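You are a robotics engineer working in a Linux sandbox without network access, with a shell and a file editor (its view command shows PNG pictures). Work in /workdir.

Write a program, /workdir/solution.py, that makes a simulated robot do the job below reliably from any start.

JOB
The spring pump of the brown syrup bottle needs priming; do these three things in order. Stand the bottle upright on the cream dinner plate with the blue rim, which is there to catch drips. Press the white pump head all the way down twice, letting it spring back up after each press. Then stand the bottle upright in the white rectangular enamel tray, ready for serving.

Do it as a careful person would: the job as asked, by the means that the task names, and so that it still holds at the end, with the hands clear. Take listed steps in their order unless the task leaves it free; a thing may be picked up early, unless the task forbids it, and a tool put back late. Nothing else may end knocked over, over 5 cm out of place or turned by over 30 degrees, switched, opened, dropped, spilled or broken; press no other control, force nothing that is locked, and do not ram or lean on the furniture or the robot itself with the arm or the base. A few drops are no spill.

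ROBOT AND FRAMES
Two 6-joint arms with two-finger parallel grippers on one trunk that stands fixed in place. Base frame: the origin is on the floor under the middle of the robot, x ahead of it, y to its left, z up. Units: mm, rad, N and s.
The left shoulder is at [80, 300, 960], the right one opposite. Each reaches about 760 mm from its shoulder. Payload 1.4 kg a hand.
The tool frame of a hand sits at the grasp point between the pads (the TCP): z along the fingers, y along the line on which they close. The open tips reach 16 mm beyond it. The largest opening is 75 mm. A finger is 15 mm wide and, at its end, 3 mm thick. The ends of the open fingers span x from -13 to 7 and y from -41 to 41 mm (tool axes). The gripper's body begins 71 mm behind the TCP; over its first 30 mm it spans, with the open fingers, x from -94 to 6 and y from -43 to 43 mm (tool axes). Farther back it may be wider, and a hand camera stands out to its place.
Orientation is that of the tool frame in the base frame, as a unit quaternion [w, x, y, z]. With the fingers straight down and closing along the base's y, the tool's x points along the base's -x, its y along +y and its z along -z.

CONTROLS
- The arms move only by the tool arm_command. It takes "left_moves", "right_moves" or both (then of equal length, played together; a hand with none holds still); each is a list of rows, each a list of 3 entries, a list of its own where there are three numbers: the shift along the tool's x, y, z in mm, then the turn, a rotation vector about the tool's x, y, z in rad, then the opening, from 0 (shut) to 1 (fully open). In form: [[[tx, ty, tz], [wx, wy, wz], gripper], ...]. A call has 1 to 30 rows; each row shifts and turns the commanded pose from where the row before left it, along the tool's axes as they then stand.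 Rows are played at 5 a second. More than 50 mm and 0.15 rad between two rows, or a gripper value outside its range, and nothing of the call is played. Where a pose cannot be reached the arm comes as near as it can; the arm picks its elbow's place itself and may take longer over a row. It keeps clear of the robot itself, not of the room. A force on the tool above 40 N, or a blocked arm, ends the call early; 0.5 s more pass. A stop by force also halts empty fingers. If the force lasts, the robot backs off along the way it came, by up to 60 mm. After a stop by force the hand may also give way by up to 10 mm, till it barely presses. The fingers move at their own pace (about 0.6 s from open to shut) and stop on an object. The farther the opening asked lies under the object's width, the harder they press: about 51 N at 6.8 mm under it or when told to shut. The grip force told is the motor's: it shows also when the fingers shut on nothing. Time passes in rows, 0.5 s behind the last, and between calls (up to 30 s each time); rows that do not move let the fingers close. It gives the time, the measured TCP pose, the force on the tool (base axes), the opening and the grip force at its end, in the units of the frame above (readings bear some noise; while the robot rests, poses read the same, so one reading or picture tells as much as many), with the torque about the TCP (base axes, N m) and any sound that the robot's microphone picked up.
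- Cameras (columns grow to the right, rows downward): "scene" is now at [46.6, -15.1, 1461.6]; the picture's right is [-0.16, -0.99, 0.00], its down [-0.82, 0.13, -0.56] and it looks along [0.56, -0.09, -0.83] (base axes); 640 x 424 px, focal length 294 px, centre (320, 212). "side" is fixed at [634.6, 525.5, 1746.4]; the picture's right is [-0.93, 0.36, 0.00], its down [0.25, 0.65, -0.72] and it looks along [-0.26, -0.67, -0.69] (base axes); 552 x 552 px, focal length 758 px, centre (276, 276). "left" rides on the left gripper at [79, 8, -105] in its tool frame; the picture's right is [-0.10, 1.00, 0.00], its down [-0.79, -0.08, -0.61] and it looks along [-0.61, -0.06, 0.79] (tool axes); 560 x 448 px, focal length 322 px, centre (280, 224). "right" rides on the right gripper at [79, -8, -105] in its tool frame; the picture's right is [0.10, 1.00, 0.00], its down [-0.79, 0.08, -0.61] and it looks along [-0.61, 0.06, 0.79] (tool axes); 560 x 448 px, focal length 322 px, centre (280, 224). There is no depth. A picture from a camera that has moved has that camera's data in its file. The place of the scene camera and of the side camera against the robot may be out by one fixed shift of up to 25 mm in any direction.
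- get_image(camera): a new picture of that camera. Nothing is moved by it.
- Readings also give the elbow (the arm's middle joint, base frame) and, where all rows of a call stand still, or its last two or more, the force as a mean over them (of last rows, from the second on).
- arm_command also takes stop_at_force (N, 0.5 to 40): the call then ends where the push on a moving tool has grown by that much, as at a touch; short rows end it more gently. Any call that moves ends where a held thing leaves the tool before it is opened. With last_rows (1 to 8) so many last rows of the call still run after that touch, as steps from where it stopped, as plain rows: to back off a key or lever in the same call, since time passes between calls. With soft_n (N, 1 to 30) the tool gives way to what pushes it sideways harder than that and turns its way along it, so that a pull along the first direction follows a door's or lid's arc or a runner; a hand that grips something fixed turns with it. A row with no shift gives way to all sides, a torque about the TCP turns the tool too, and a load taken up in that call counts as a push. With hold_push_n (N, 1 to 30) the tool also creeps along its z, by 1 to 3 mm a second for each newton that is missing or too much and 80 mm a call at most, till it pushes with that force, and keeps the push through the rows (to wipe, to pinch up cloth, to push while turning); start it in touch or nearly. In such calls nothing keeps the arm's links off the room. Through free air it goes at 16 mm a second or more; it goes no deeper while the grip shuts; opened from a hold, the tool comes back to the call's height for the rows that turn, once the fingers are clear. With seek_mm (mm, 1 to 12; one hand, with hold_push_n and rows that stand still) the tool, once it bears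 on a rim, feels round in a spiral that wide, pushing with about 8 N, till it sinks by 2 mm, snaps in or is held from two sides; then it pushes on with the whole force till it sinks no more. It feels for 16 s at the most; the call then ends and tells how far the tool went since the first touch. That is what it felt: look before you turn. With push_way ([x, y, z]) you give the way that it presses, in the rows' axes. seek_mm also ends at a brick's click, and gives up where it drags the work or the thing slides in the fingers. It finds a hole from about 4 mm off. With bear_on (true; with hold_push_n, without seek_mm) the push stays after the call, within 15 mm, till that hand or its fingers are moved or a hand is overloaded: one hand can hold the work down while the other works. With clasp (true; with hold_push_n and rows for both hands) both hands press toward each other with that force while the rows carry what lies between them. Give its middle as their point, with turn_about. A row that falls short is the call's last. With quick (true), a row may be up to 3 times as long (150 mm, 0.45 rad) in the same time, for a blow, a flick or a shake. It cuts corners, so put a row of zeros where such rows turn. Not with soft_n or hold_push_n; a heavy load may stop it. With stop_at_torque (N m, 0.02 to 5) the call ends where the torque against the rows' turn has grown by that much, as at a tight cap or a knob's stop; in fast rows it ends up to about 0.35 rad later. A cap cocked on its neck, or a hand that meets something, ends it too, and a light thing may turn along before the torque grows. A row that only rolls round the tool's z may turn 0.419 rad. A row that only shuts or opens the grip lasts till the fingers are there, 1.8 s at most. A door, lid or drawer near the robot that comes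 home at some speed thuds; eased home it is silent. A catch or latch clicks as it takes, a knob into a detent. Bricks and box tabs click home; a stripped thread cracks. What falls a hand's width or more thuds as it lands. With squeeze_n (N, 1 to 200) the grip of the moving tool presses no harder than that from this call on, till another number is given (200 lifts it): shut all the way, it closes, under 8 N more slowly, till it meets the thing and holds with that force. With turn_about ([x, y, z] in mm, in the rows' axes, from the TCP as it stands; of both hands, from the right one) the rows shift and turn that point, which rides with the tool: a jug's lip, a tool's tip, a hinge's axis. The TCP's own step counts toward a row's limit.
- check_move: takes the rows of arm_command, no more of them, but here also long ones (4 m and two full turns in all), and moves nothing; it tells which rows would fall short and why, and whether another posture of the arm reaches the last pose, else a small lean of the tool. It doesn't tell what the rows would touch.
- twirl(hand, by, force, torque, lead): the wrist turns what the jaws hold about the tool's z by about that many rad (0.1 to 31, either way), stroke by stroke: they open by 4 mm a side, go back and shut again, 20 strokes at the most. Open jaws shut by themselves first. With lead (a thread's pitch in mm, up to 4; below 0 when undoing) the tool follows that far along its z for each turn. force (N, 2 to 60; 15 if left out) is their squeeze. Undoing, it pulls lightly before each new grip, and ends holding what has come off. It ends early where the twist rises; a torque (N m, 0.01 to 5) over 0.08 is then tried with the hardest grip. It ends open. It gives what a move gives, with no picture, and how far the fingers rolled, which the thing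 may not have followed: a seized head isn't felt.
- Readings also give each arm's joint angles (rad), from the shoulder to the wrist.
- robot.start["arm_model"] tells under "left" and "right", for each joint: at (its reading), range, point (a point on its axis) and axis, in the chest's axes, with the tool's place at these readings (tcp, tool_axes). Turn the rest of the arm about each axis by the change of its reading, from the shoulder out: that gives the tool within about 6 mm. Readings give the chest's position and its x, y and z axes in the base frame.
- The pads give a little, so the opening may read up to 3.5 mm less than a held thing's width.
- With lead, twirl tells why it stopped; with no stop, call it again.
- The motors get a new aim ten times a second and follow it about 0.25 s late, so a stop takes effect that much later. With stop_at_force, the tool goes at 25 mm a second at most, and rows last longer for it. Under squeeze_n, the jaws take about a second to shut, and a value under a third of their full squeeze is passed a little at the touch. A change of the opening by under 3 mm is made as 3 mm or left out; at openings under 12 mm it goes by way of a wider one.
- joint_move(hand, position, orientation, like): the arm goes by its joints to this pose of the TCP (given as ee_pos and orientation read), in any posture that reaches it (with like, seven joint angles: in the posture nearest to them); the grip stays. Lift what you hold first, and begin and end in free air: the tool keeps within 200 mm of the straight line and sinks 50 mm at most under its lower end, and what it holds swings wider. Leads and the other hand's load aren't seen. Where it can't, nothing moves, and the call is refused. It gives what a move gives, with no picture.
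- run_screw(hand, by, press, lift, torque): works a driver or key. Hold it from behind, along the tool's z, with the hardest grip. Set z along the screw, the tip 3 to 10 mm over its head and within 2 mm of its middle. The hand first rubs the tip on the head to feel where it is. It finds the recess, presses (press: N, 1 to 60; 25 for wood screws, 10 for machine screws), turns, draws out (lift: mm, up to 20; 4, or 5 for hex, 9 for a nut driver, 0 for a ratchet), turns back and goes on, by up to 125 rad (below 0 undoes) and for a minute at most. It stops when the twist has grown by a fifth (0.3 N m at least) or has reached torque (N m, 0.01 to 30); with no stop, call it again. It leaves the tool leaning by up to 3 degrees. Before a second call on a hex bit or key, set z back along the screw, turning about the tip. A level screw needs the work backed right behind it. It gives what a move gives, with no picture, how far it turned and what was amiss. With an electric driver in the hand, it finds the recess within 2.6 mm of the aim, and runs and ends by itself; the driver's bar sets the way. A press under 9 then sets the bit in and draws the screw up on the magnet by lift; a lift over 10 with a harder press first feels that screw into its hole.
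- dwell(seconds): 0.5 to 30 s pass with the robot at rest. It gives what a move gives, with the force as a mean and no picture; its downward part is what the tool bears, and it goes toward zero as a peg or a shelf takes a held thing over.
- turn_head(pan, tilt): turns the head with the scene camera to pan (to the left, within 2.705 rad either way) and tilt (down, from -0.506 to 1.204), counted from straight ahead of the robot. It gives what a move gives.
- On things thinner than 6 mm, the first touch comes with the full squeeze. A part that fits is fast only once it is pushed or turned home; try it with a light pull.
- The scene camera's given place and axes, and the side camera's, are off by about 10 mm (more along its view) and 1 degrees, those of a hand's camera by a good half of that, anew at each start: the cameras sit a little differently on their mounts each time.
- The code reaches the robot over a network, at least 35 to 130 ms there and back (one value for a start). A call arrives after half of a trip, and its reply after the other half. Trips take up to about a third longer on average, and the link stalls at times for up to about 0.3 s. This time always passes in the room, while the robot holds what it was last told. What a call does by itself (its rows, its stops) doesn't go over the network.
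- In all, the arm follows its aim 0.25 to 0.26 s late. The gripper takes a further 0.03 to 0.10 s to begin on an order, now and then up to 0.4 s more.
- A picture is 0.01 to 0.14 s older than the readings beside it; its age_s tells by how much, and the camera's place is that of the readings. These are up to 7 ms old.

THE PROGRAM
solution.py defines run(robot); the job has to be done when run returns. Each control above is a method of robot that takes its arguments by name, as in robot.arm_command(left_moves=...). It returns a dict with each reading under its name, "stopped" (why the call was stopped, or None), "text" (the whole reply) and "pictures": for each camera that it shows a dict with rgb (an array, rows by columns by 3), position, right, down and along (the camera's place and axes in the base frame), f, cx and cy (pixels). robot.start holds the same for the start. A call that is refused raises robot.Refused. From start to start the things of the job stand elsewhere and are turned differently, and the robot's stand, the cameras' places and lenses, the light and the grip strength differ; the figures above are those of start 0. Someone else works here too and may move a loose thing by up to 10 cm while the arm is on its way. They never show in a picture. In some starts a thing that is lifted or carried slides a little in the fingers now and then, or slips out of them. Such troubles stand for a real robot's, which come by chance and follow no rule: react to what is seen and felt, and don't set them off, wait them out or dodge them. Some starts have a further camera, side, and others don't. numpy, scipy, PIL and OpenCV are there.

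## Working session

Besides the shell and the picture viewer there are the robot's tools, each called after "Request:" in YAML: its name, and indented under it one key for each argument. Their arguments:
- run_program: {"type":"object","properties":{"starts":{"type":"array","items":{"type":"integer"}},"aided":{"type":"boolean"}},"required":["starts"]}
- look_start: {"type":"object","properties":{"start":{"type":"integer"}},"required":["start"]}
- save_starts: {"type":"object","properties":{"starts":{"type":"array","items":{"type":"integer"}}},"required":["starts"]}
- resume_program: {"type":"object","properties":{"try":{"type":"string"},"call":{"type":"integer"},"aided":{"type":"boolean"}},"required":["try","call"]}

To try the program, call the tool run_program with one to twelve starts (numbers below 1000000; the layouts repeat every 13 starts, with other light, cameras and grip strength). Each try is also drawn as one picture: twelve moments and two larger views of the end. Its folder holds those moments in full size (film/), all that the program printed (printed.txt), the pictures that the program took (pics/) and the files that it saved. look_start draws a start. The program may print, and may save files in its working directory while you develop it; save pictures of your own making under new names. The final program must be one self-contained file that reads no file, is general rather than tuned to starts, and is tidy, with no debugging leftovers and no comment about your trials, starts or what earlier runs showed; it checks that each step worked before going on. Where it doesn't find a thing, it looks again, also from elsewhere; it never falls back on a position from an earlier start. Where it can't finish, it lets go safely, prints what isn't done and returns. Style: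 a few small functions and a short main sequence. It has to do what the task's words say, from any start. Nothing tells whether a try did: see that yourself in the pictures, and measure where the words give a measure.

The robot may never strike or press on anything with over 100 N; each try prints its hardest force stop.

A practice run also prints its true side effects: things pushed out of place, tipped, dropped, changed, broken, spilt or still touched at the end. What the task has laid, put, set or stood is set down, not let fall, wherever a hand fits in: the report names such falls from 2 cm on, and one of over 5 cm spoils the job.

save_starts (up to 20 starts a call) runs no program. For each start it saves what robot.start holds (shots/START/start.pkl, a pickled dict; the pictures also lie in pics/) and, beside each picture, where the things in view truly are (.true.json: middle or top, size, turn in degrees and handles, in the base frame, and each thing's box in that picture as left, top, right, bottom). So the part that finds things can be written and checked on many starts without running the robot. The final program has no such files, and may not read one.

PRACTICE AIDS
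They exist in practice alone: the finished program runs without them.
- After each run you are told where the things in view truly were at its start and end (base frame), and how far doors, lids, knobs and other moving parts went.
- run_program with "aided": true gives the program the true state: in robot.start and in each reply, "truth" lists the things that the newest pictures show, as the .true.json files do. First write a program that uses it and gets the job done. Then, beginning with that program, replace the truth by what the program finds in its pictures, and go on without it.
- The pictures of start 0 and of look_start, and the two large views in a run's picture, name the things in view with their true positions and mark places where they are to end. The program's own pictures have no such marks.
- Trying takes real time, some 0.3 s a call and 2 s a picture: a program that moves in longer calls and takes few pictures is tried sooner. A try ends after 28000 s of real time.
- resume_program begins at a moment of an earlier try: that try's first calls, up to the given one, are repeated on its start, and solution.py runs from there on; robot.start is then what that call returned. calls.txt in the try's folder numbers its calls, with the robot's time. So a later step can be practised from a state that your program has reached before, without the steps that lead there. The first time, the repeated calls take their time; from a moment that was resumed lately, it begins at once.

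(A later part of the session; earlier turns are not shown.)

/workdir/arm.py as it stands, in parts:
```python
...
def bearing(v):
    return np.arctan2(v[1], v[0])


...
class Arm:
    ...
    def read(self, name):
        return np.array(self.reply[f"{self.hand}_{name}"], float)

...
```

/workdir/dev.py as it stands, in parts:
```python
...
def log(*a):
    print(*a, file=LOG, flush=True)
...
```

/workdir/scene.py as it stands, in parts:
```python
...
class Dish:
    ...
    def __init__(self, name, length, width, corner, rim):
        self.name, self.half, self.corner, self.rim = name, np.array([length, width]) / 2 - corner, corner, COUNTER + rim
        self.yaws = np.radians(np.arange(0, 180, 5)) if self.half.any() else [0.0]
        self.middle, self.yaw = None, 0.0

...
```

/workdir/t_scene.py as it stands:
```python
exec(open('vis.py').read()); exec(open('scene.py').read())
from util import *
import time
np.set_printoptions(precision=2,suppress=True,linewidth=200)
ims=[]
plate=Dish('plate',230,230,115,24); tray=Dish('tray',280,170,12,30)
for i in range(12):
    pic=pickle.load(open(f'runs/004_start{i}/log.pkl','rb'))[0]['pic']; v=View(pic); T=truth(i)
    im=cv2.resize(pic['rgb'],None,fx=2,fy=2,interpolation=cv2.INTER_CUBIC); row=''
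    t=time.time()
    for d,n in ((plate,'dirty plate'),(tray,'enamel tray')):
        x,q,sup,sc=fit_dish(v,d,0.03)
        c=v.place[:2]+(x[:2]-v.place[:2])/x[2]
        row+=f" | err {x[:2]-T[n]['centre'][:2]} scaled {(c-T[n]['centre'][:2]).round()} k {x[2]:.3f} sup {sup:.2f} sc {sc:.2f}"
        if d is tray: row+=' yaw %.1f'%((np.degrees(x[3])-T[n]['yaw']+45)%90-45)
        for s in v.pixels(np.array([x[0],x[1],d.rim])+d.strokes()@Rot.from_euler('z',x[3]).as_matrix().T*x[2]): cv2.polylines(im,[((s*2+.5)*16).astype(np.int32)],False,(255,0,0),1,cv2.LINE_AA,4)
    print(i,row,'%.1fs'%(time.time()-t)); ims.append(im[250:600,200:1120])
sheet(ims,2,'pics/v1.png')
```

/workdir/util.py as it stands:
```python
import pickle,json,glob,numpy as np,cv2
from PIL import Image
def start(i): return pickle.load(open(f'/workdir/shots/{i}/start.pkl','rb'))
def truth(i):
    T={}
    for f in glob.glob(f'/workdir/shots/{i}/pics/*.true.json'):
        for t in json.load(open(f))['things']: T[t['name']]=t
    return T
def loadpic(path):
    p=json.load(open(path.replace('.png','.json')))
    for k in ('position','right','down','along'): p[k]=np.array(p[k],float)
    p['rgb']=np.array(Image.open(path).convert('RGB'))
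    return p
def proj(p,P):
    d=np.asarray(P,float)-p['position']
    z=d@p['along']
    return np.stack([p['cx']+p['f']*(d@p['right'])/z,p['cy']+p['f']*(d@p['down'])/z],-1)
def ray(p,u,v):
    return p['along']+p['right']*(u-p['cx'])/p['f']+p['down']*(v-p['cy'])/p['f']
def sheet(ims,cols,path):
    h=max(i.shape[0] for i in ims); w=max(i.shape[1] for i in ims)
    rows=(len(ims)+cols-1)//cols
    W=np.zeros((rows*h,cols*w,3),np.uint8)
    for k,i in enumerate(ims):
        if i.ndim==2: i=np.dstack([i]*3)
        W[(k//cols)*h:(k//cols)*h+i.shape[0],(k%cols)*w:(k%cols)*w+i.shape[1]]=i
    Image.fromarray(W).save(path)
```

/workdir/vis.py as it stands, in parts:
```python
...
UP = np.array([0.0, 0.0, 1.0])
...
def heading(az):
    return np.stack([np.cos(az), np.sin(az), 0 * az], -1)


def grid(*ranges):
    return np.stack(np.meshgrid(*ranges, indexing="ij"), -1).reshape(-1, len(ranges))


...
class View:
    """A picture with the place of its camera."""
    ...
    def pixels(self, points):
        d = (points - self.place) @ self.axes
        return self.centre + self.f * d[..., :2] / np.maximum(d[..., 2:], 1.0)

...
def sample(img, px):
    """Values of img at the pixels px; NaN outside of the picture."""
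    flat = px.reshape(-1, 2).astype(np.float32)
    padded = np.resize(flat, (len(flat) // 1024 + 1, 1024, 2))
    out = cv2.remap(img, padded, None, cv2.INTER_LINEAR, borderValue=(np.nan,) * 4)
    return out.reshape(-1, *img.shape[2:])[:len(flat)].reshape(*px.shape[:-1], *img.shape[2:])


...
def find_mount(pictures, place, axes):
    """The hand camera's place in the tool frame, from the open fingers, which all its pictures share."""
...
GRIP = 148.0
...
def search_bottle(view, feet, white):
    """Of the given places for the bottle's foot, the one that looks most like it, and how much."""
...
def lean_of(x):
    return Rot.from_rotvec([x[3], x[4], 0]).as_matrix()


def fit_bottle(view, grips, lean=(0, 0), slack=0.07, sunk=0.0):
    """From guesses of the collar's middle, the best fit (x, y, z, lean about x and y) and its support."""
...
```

View /workdir/pics/v1.png

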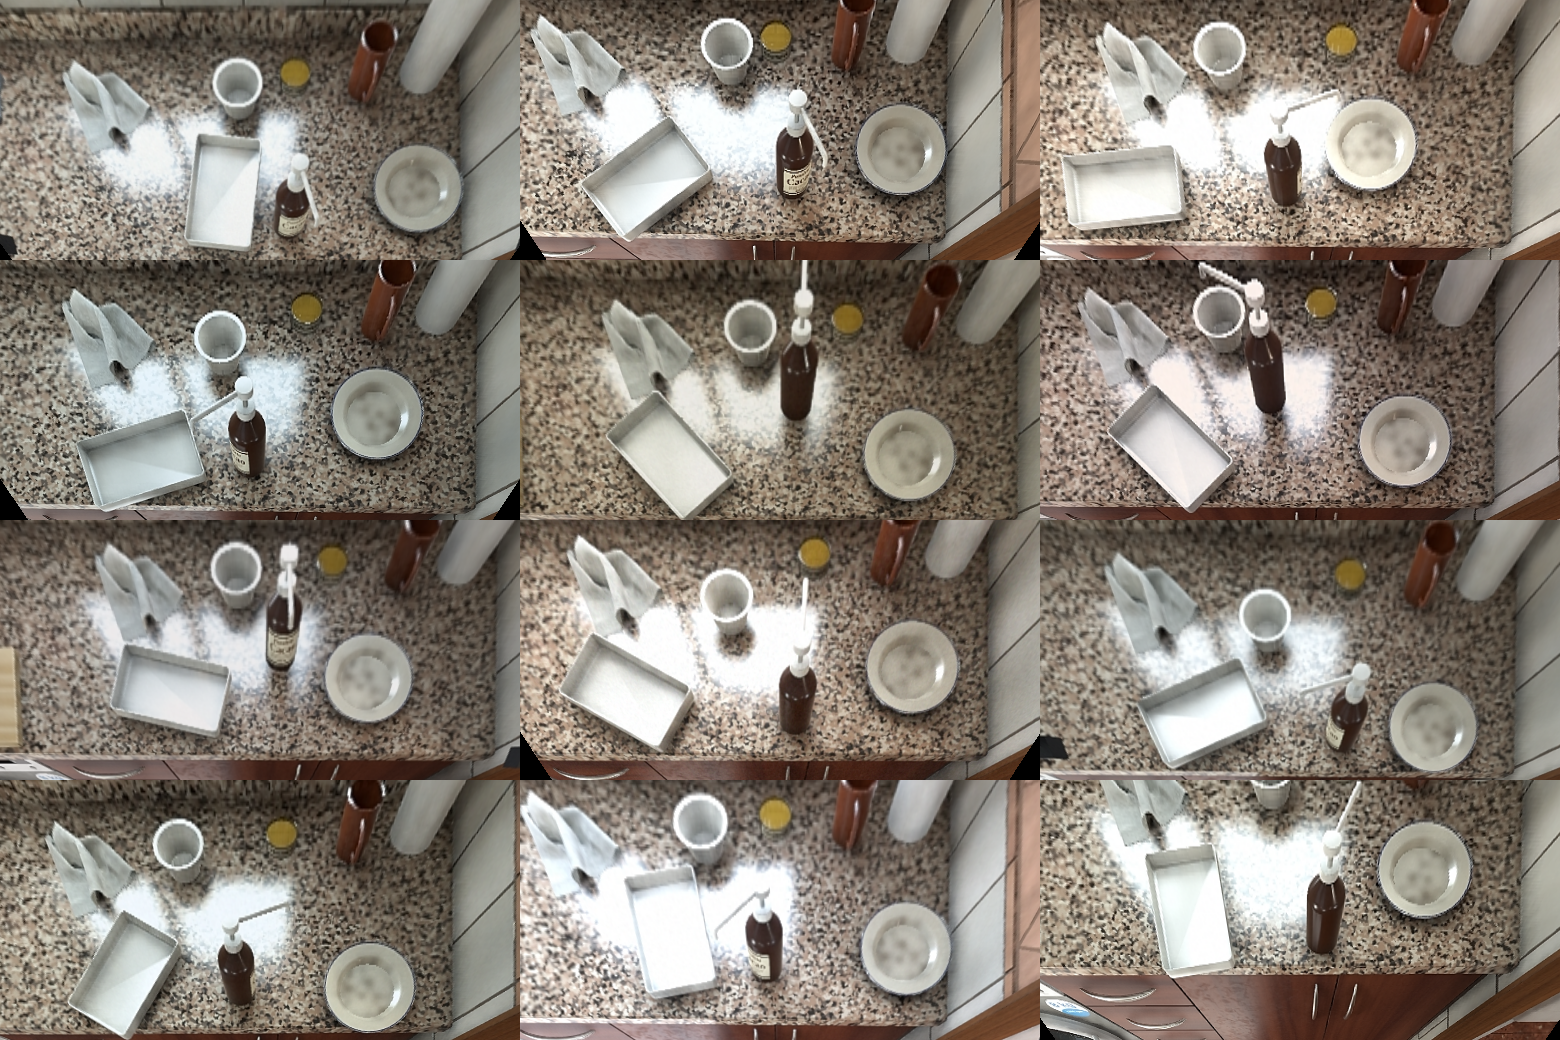

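```bash
cd /workdir && sed -i 's/if self.half.any() else \[0.0\]/if self.half.any() else np.zeros(1)/' scene.py && python t_scene.py
```

```text
0  | err [-25.14  22.63] scaled [-4.  3.] k 0.953 sup 0.82 sc 0.67 | err [-23.29   5.35] scaled [-8.  9.] k 0.965 sup 0.67 sc 0.58 yaw 0.2 0.3s
1  | err [-6.56 15.47] scaled [9. 6.] k 0.970 sup 0.88 sc 0.77 | err [10.03 22.89] scaled [ 7. 20.] k 1.007 sup 0.79 sc 0.64 yaw -2.6 0.2s
2  | err [-13.63   0.29] scaled [-6. -2.] k 0.986 sup 0.75 sc 0.61 | err [-7.66  6.09] scaled [-12.   1.] k 1.011 sup 0.66 sc 0.76 yaw -1.4 0.2s
3  | err [-32.48 -12.72] scaled [-17. -22.] k 0.970 sup 0.88 sc 0.81 | err [-20.85  -7.42] scaled [-26. -12.] k 1.015 sup 0.73 sc 0.73 yaw -0.8 0.2s
4  | err [ -8.62 -17.27] scaled [  1. -25.] k 0.977 sup 0.86 sc 0.80 | err [-1.36 -8.61] scaled [ 1. -7.] k 0.995 sup 0.83 sc 0.78 yaw -0.3 0.2s
5  | err [-18.16  -0.84] scaled [-7. -7.] k 0.976 sup 0.88 sc 0.81 | err [-15.66   5.21] scaled [-11.   9.] k 0.989 sup 0.86 sc 0.77 yaw -0.0 0.3s
6  | err [-4.99 24.71] scaled [20. 11.] k 0.951 sup 0.86 sc 0.67 | err [-1.19  6.98] scaled [15. 15.] k 0.967 sup 0.74 sc 0.63 yaw -0.2 0.2s
7  | err [ 3.16 12.23] scaled [9. 8.] k 0.988 sup 0.85 sc 0.84 | err [ 4.23 23.6 ] scaled [ 4. 24.] k 1.000 sup 0.79 sc 0.74 yaw 0.1 0.3s
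8  | err [  2.7 -16.7] scaled [ 22. -34.] k 0.951 sup 0.84 sc 0.76 | err [  9.49 -22.44] scaled [ 12. -21.] k 0.993 sup 0.79 sc 0.72 yaw -0.4 0.3s
9  | err [-34.67  -0.88] scaled [-19. -12.] k 0.959 sup 0.87 sc 0.81 | err [-38.32  -9.94] scaled [-28.  -1.] k 0.975 sup 0.75 sc 0.73 yaw -0.5 0.3s
10  | err [-12.3   10.93] scaled [-4.  5.] k 0.982 sup 0.84 sc 0.75 | err [-1.58 20.47] scaled [-12.  15.] k 1.022 sup 0.60 sc 0.58 yaw -1.3 0.2s
11  | err [ 40.44 -18.38] scaled [ 36. -16.] k 1.007 sup 0.88 sc 0.79 | err [33.89  1.39] scaled [16. -7.] k 1.032 sup 0.69 sc 0.63 yaw 0.4 0.2s
```

View /workdir/pics/v1.png

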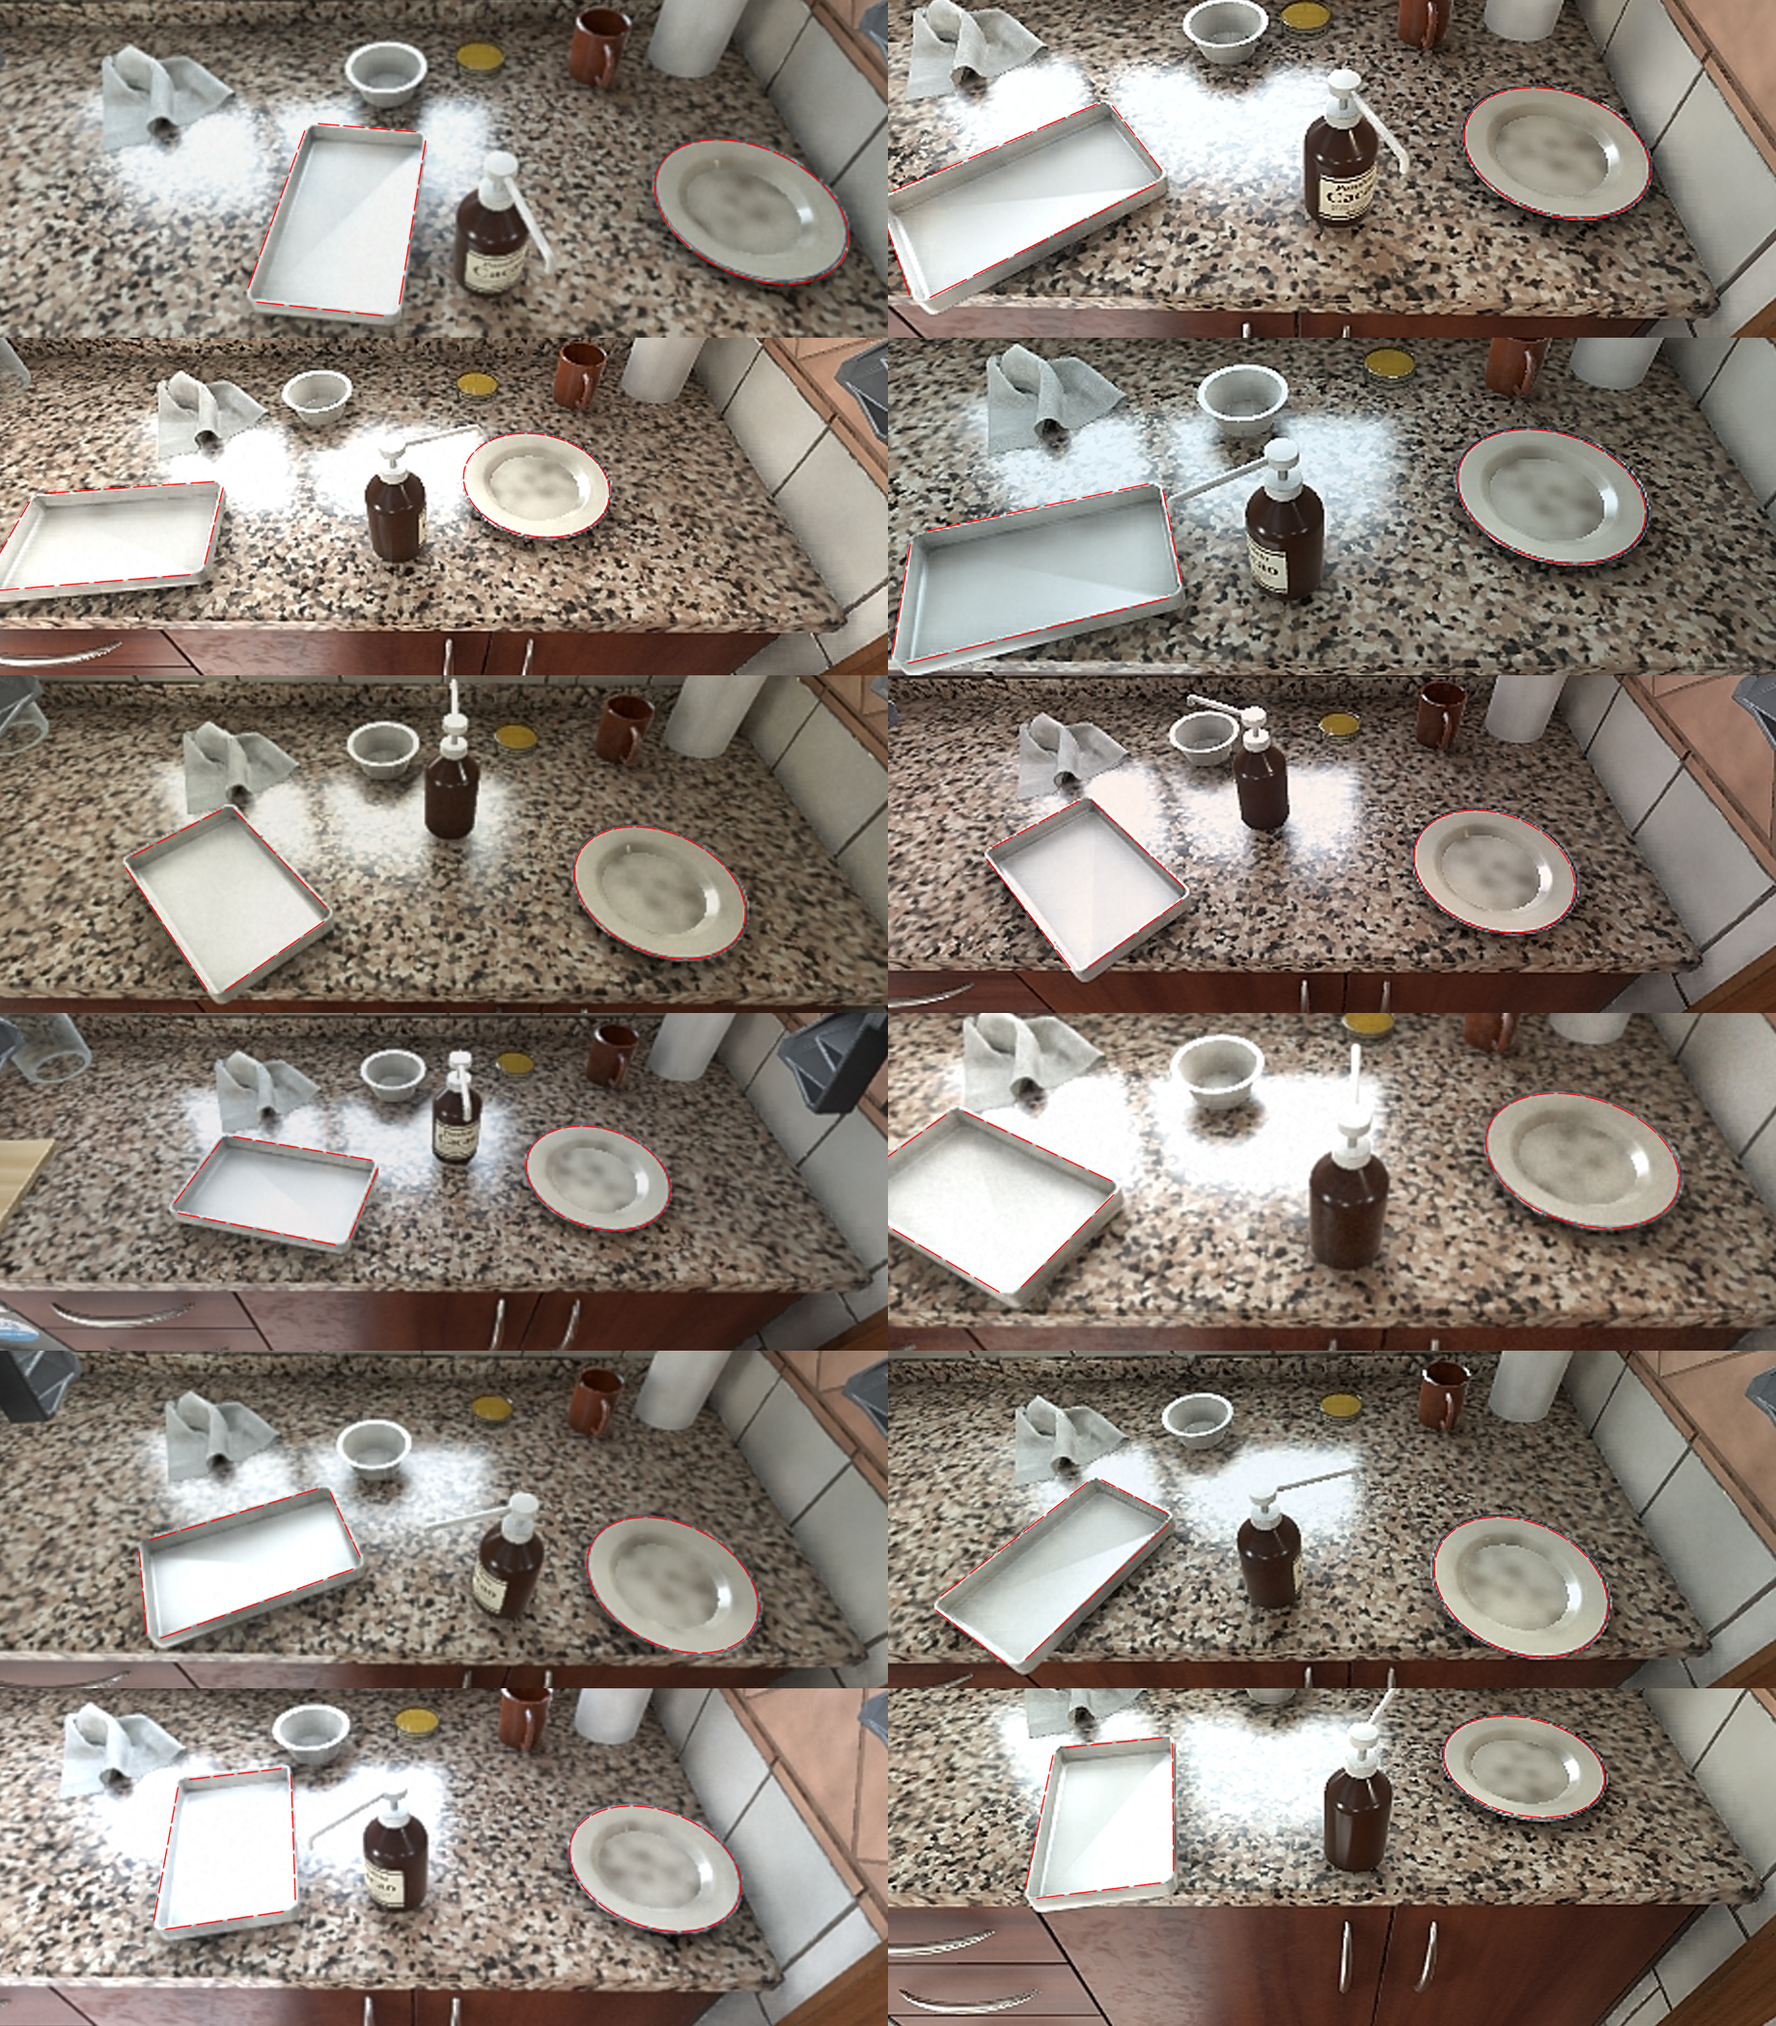

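```bash
cd /workdir && cat > t_spout.py <<'E'
exec(open('vis.py').read()); exec(open('arm.py').read())
from util import *
np.set_printoptions(precision=1,suppress=True,linewidth=200)
def prep(run,st,hand='right'):
    s=start(st); pic=s['pictures'][hand]; v=View(pic)
    p=np.array(s[hand+'_ee_pos']); A=Rot.from_quat(np.roll(s[hand+'_orientation'],-1)).as_matrix()
    told=A.T@(v.place-p),A.T@v.axes
    f=sorted(glob.glob(f'runs/{run}/pics/*_{hand}.png'))[:5]
    return told,find_mount([loadpic(x) for x in f],*told)
ims=[]
for run,st,n,g0 in (('005_start2',2,'012',[67,1,4]),('006_start8',8,'013',[25,5,-96]),('006_start8',8,'009',[109,4,-94])):
    told,mount=prep(run,st)
    pic=loadpic(f'runs/{run}/pics/{n}_right.png'); view=View(pic)
    axes=view.axes@told[1].T; p=view.place-axes@told[0]
    view.place,view.axes=p+axes@mount[0],axes@mount[1]
    turn=Rot.from_euler('z',bearing(axes[:,2])).as_matrix()
    x,sup=fit_bottle(view,[p+turn@g0]); print(sup)
    T=lean_of(x); ft=x[:3]-GRIP*T[:,2]
    s=np.radians(truth(st)['cocoa syrup bottle']['yaw']-90)
    rs=np.arange(-50,130,0.25); zs=np.arange(200,150,-0.25)
    P=ft+(rs[None,:,None]*heading(s)+zs[:,None,None]*UP)@T.T
    im=np.nan_to_num(sample(view.rgb,view.pixels(P))).astype(np.uint8).copy()
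    for r in range(-40,130,10): cv2.line(im,(int((r+50)*4),0),(int((r+50)*4),8 if r%50 else 200),(255,0,0),1)
    for z in range(160,200,10): cv2.line(im,(0,int((200-z)*4)),(720,int((200-z)*4)),(0,255,0),1)
    an=np.radians(np.arange(-180,180,1.0)); zs=np.arange(120,0,-0.6)
    P=ft+(40*heading(s+an)[None]+zs[:,None,None]*UP)@T.T
    lab=np.nan_to_num(sample(view.rgb,view.pixels(P))).astype(np.uint8).copy()
    for k in range(0,360,30): cv2.line(lab,(k,0),(k,10),(255,0,0),1)
    ims.append(np.hstack([im,lab]))
for i in (1,6,0):
    pic=pickle.load(open(f'runs/004_start{i}/log.pkl','rb'))[0]['pic']; v=View(pic); T=truth(i)['cocoa syrup bottle']
    ft,sc=search_bottle(v,np.array([*T['centre'][:2],900])+grid(np.arange(-50,50,2.),np.arange(-50,50,2.),[0.]),200)
    s=np.radians(T['yaw']-90); P=ft+(40*heading(s+an)[None]+zs[:,None,None]*UP)
    ims.append(np.nan_to_num(sample(v.rgb,v.pixels(P))).astype(np.uint8))
sheet(ims[:3]+[np.hstack(ims[3:])],1,'pics/v1.png')
E
python t_spout.py
```

```text
0.39680256264252706
0.6096108999826666
0.6983448332683698
```

View /workdir/pics/v1.png

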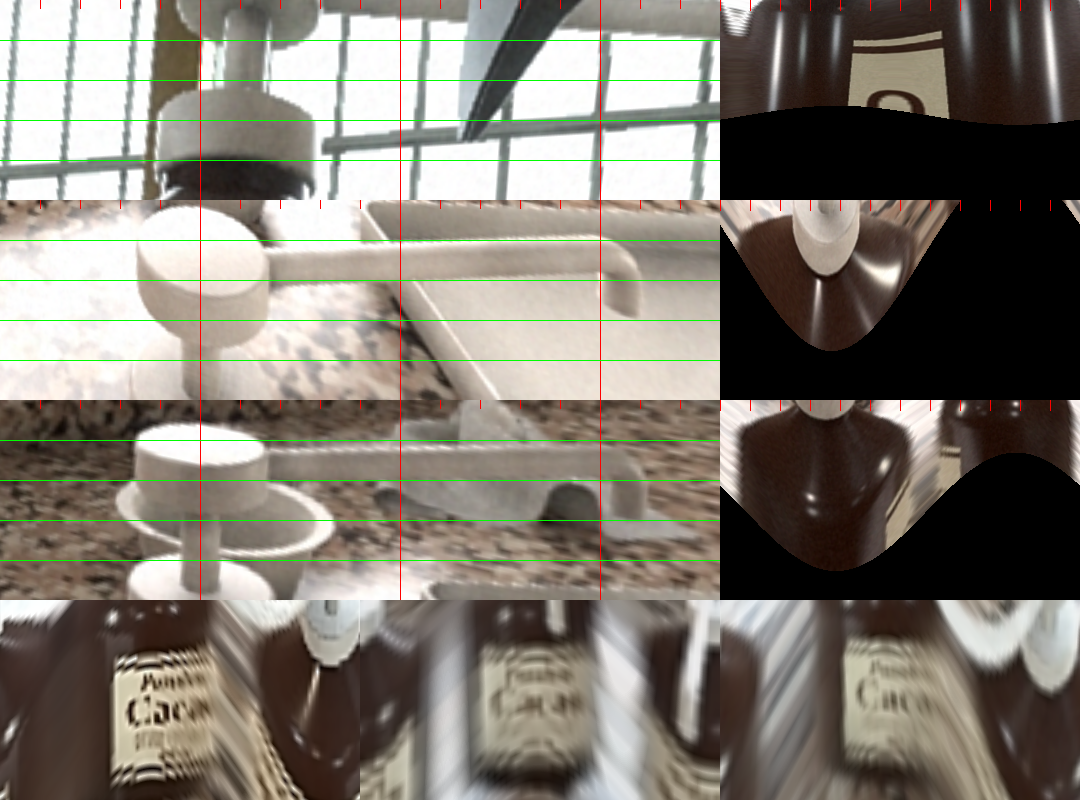

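```bash
cd /workdir; ls; wc -l *.py
```

```text
arm.py
base.py
dev.py
exp1.py
exp2.py
exp3.py
fitfing.py
fitprof.py
jk.py
kin.py
lst.py
mini.py
mounts.pkl
pics
runs
scene.py
shots
solution.py
start0
t_above.py
t_bottle.py
t_mount.py
t_scene.py
t_scene0.py
t_spout.py
util.py
vis.py
  132 arm.py
   46 base.py
   16 dev.py
   63 exp1.py
   45 exp2.py
   21 exp3.py
   32 fitfing.py
   45 fitprof.py
   25 jk.py
   44 kin.py
    9 lst.py
   10 mini.py
   68 scene.py
  446 solution.py
   30 t_above.py
   27 t_bottle.py
   23 t_mount.py
   18 t_scene.py
   12 t_scene0.py
   35 t_spout.py
   27 util.py
  242 vis.py
 1416 total
```

```bash
cd /workdir; cat vis.py
```

```text
import cv2
import numpy as np
from scipy.optimize import least_squares
from scipy.spatial.transform import Rotation as Rot

UP = np.array([0.0, 0.0, 1.0])
COUNTER = 900.0


def unit(v):
    return v / np.linalg.norm(v, axis=-1, keepdims=True)


def heading(az):
    return np.stack([np.cos(az), np.sin(az), 0 * az], -1)


def grid(*ranges):
    return np.stack(np.meshgrid(*ranges, indexing="ij"), -1).reshape(-1, len(ranges))


def ramp(v, lo, hi):
    return np.clip((v - lo) / (hi - lo), 0, 1).astype(np.float32)


def blur(img, sigma):
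    return cv2.GaussianBlur(img.astype(np.float32), (0, 0), sigma)


class View:
    """A picture with the place of its camera."""

    def __init__(self, pic):
        self.rgb = np.asarray(pic["rgb"], np.float32)
        self.place = np.array(pic["position"], float)
        self.axes = np.array([pic["right"], pic["down"], pic["along"]], float).T
        self.f, self.centre = pic["f"], np.array([pic["cx"] - 0.5, pic["cy"] - 0.5])
        self.hidden = np.zeros(self.rgb.shape[:2], np.uint8)

    def pixels(self, points):
        d = (points - self.place) @ self.axes
        return self.centre + self.f * d[..., :2] / np.maximum(d[..., 2:], 1.0)

    def hide(self, points):
        """Leave out the part of the picture that a body with these corners covers."""
        corners = np.clip(self.pixels(points), -3000, 3000).round().astype(np.int32)
        cv2.fillConvexPoly(self.hidden, cv2.convexHull(corners), 1)

    def visible(self, img):
        img = img.copy()
        img[self.hidden > 0] = np.nan
        return img


def sample(img, px):
    """Values of img at the pixels px; NaN outside of the picture."""
    flat = px.reshape(-1, 2).astype(np.float32)
    padded = np.resize(flat, (len(flat) // 1024 + 1, 1024, 2))
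    out = cv2.remap(img, padded, None, cv2.INTER_LINEAR, borderValue=(np.nan,) * 4)
    return out.reshape(-1, *img.shape[2:])[:len(flat)].reshape(*px.shape[:-1], *img.shape[2:])


def edge_profiles(tone, strokes, reach):
    """Edge strength at each whole-pixel offset across short strokes (strokes x points x 2)."""
    along = unit(np.gradient(strokes, axis=1) + 1e-9)
    across = along[..., ::-1] * [1, -1]
    offsets = np.arange(-reach - 1, reach + 2)
    values = sample(tone, strokes[:, :, None] + across[:, :, None] * offsets[:, None])
    step = values[:, :, 2:] - values[:, :, :-2]
    strength = np.linalg.norm(step.mean(1), axis=-1) - 0.5 * np.linalg.norm(step.std(1), axis=-1)
    return np.maximum(strength, 0), across


def fit_outline(tone, outline, x, spread, prior=None, reaches=(8, 4)):
    """Shift the parameters x until the strokes of outline(x) lie on edges; also gives the share that does."""
    rng = np.random.default_rng(0)
    x, spread = np.array(x, float), np.array(spread, float)
    prior = prior or (lambda xs: 0)
    cov = np.diag(spread ** 2)
    for reach in reaches:
        strokes = outline(x)
        strength, across = edge_profiles(tone, strokes, reach)
        seen = np.isfinite(strength).any(1)
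        gain = np.nan_to_num(strength / (strength + 0.12))
        gain -= np.where(np.isfinite(strength), 0, -gain.mean(1, keepdims=True))
        slope = np.array([((outline(x + d) - strokes) * across).sum(-1).mean(1) * 100
                          for d in np.diag(spread / 100)]) / spread[:, None]
        mean, rows = np.zeros(len(x)), np.arange(len(strokes))
        for _ in range(9):
            tries = rng.multivariate_normal(mean, cov, 2500)
            at = np.clip(tries @ slope + reach, 0, 2 * reach - 1e-6)
            low = at.astype(int)
            fits = gain[rows, low] * (low + 1 - at) + gain[rows, low + 1] * (at - low)
            best = np.argsort(fits.sum(1) - prior(x + tries))[-60:]
            mean, cov = tries[best].mean(0), 1.5 * np.cov(tries[best].T)
        x, cov = x + mean, np.diag((spread / 4) ** 2)
    return x, fits[best[-1]][seen].mean() if seen.any() else 0.0


def tone_of(rgb):
    return blur(np.log(rgb + 25), 0.6)


def polyline(corners, pieces, points=7):
    """Strokes along straight lines between corners, pieces[i] of them on line i."""
    corners = np.asarray(corners, float)
    return np.concatenate([a + (b - a) * ((np.arange(n)[:, None] + np.linspace(0.08, 0.92, points)) / n)[..., None]
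                           for a, b, n in zip(corners, corners[1:], pieces)])


FINGER_OUTLINE = [(-38, 37.5, -29.6), (-5.7, 37.5, 16.6), (6, 37.5, 16), (6, 39.6, 17), (6, 44.5, -10.5), (6, 54, -34)]


def find_mount(pictures, place, axes):
    """The hand camera's place in the tool frame, from the open fingers, which all its pictures share."""
    view = View(pictures[0])
    view.place, view.axes = place, axes
    tone = np.mean([tone_of(View(p).rgb) for p in pictures], 0)
    half = polyline(FINGER_OUTLINE, (4, 1, 0, 3, 2))
    fingers = np.concatenate([half, half * [1, -1, 1]])

    def outline(x):
        return view.pixels((fingers - place - x[:3]) @ Rot.from_rotvec(x[3:]).as_matrix() + place)

    shifts = grid(*[np.arange(-18, 18.1, 1.2)] * 3)
    strokes = outline(np.zeros(6))
    across = unit(np.gradient(strokes, axis=1))[:, ::3, ::-1] * [1, -1] * np.repeat([1, -1], len(half))[:, None, None]
    px = view.pixels(fingers[:, ::3] - shifts[:, None, None])
    grey = blur(tone.mean(2), 1.0)
    rise = np.nan_to_num(sample(grey, px + 2 * across) - sample(grey, px - 2 * across)).mean(2)
    best = shifts[np.clip(rise, -0.1, 0.3).sum(1).argmax()]
    x, support = fit_outline(tone, outline, [*best, 0, 0, 0], [1, 1, 1, 0.006, 0.006, 0.006],
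                             lambda xs: 0.1 * ((xs[:, 3:] / 0.01) ** 2).sum(1), (5, 3))
    return place + x[:3], Rot.from_rotvec(x[3:]).as_matrix() @ axes, support


BODY, NECK, COLLAR, HEAD, STEM = 40.0, 15.8, 18.0, 15.6, 4.9
SHOULDER, NECK_FOOT, COLLAR_FOOT, COLLAR_TOP, HEAD_FOOT, HEAD_TOP = 111.6, 135.9, 141.0, 154.0, 177.6, 188.7
GRIP = 148.0


def brownness(rgb):
    soft = blur(rgb, 0.8) + 4
    red = np.log(soft[..., 0] / soft[..., 1])
    return ramp(red, -0.15, 0.32) * ramp(red, 1.2, 0.65) * ramp(soft.mean(2), 95, 55)


def paleness(rgb, white):
    soft = blur(rgb, 0.8) + 4
    return ramp(np.log(soft.max(2) / soft.min(2)), 0.3, 0.15) * ramp(soft.mean(2), 0.6 * white, white)


def on_bottle(view, feet, marks):
    """Pixels of marks (radius, angle from the side facing the camera, height) on bottles standing at feet."""
    az = np.arctan2(view.place[1] - feet[:, 1], view.place[0] - feet[:, 0])
    return view.pixels(feet[:, None] + marks[:, :1] * heading(az[:, None] + marks[:, 1]) + marks[:, 2:] * UP)


def mean_seen(values, missing):
    """Mean over the last axis, with a neutral value for what is not in view."""
    return np.where(np.isnan(values), missing, values).mean(-1)


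def search_bottle(view, feet, white):
    """Of the given places for the bottle's foot, the one that looks most like it, and how much."""
    brown, pale = view.visible(brownness(view.rgb)), view.visible(paleness(view.rgb, white))
    grey = view.visible(blur(np.log(view.rgb.mean(2) + 25), 1.0))
    turns, sides = np.linspace(-1.2, 1.2, 5), [-1.45, 1.45]
    body = grid([BODY - 2], turns, [8, 35, 60, 85])
    shoulder = np.concatenate([grid([r], turns, [z]) for r, z in ((38, 101), (36, 112), (28, 121), (19, 130))])
    cap = np.concatenate([grid([COLLAR - 1], turns, [144, 151]), grid([HEAD - 1], turns[::2], [183]), [[STEM, 0, 168]]])
    flank = np.concatenate([grid([BODY], sides, [20, 50, 75, 100]), grid([31], sides, [121]), grid([22], sides, [130])])
    rim = np.concatenate([grid([r], sides, [z]) for r, z in ((COLLAR, 147), (STEM, 162), (STEM, 169), (HEAD, 183))])
    seam = grid([COLLAR], turns[1:4], [COLLAR_FOOT])
    out, up = np.array([3, 0, 0]), np.array([0, 0, 3])

    def score(part):
        def at(img, marks):
            return sample(img, on_bottle(view, part, marks))
        colours = (0.6 * mean_seen(at(brown, body), 0.5) + mean_seen(at(brown, shoulder), 0.3)
                   - mean_seen(at(brown, flank + 2 * out), 0.4) + mean_seen(at(pale - brown, cap), 0))
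        edges = (mean_seen(ramp(abs(at(grey, flank + out) - at(grey, flank - out)), 0, 0.5), 0.3)
                 + mean_seen(ramp(abs(at(grey, rim + out) - at(grey, rim - out)), 0, 0.3), 0)
                 + 0.6 * mean_seen(ramp(at(grey, seam + up) - at(grey, seam - up), 0, 0.6), 0))
        return colours + 0.7 * edges

    scores = np.concatenate([score(part) for part in np.array_split(feet, len(feet) // 8000 + 1)])
    return feet[scores.argmax()], scores.max()


def bottle_strokes(eye, sunk):
    """The bottle's edges in its own frame as they lie for eye, with the pump head sunk by so much."""
    far, az = np.hypot(eye[0], eye[1]), np.arctan2(eye[1], eye[0])
    low, top = HEAD_FOOT - sunk, HEAD_TOP - sunk

    def flanks(start, end, pieces):
        r, z = np.moveaxis(polyline([start, end], [pieces]), -1, 0)
        turn = np.arccos(np.clip((r + (start[0] - end[0]) / (end[1] - start[1]) * (z - eye[2])) / far, -0.9, 0.9))
        return [r[..., None] * heading(az + side * turn) + z[..., None] * UP for side in (-1, 1)]

    def arc(r, z, middle):
        return [r * heading(az + polyline([[middle - 1.2], [middle + 1.2]], [3])[..., 0]) + z * UP]

    return np.concatenate(
        flanks((BODY, 10), (BODY, 106), 5) + flanks((35, 116.6), (17, 134.7), 2)
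        + flanks((COLLAR, COLLAR_FOOT), (COLLAR, COLLAR_TOP), 2) + flanks((STEM, COLLAR_TOP), (STEM, low), 2)
        + flanks((HEAD, low), (HEAD, top), 2) + arc(COLLAR, COLLAR_FOOT, 0) + arc(COLLAR, COLLAR_TOP, 0)
        + arc(COLLAR, COLLAR_TOP, np.pi) + arc(HEAD, low, 0) + arc(HEAD, low, np.pi) + arc(HEAD, top, 0)
        + arc(HEAD, top, np.pi))


def in_sight(strokes, eye, sunk):
    """Which of the bottle's strokes the bottle itself does not hide from eye."""
    heights = np.repeat([SHOULDER, NECK_FOOT, COLLAR_FOOT, COLLAR_TOP, HEAD_FOOT - sunk, HEAD_TOP - sunk], 2)
    radii = [BODY, BODY, NECK, NECK, NECK, COLLAR, COLLAR, STEM, STEM, HEAD, HEAD, 0]
    rays = strokes[:, 1::2, None] + unit(eye - strokes[:, 1::2, None]) * np.arange(2, 90, 2)[:, None]
    return (np.hypot(rays[..., 0], rays[..., 1]) > np.interp(rays[..., 2], heights, radii) - 0.7).all((1, 2))


def lean_of(x):
    return Rot.from_rotvec([x[3], x[4], 0]).as_matrix()


def fit_bottle(view, grips, lean=(0, 0), slack=0.07, sunk=0.0):
    """From guesses of the collar's middle, the best fit (x, y, z, lean about x and y) and its support."""
    def posed(x):
        turn = lean_of(x)
        foot = x[:3] - GRIP * turn[:, 2]
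        return foot, turn, turn.T @ (view.place - foot)

    def fit(x):
        eye = posed(x)[2]
        shown = in_sight(bottle_strokes(eye, sunk), eye, sunk)

        def outline(x):
            foot, turn, eye = posed(x)
            return view.pixels(foot + bottle_strokes(eye, sunk)[shown] @ turn.T)
        return fit_outline(tone, outline, x, [5, 5, 4, 0.04, 0.04],
                           lambda xs: 0.2 * (((xs[:, 3:] - lean) / slack) ** 2).sum(1), (12, 7, 4))

    tone, lean = view.visible(tone_of(view.rgb)), np.array(lean, float)
    return max((fit(np.array([*grip, *lean])) for grip in grips), key=lambda found: found[1])
```

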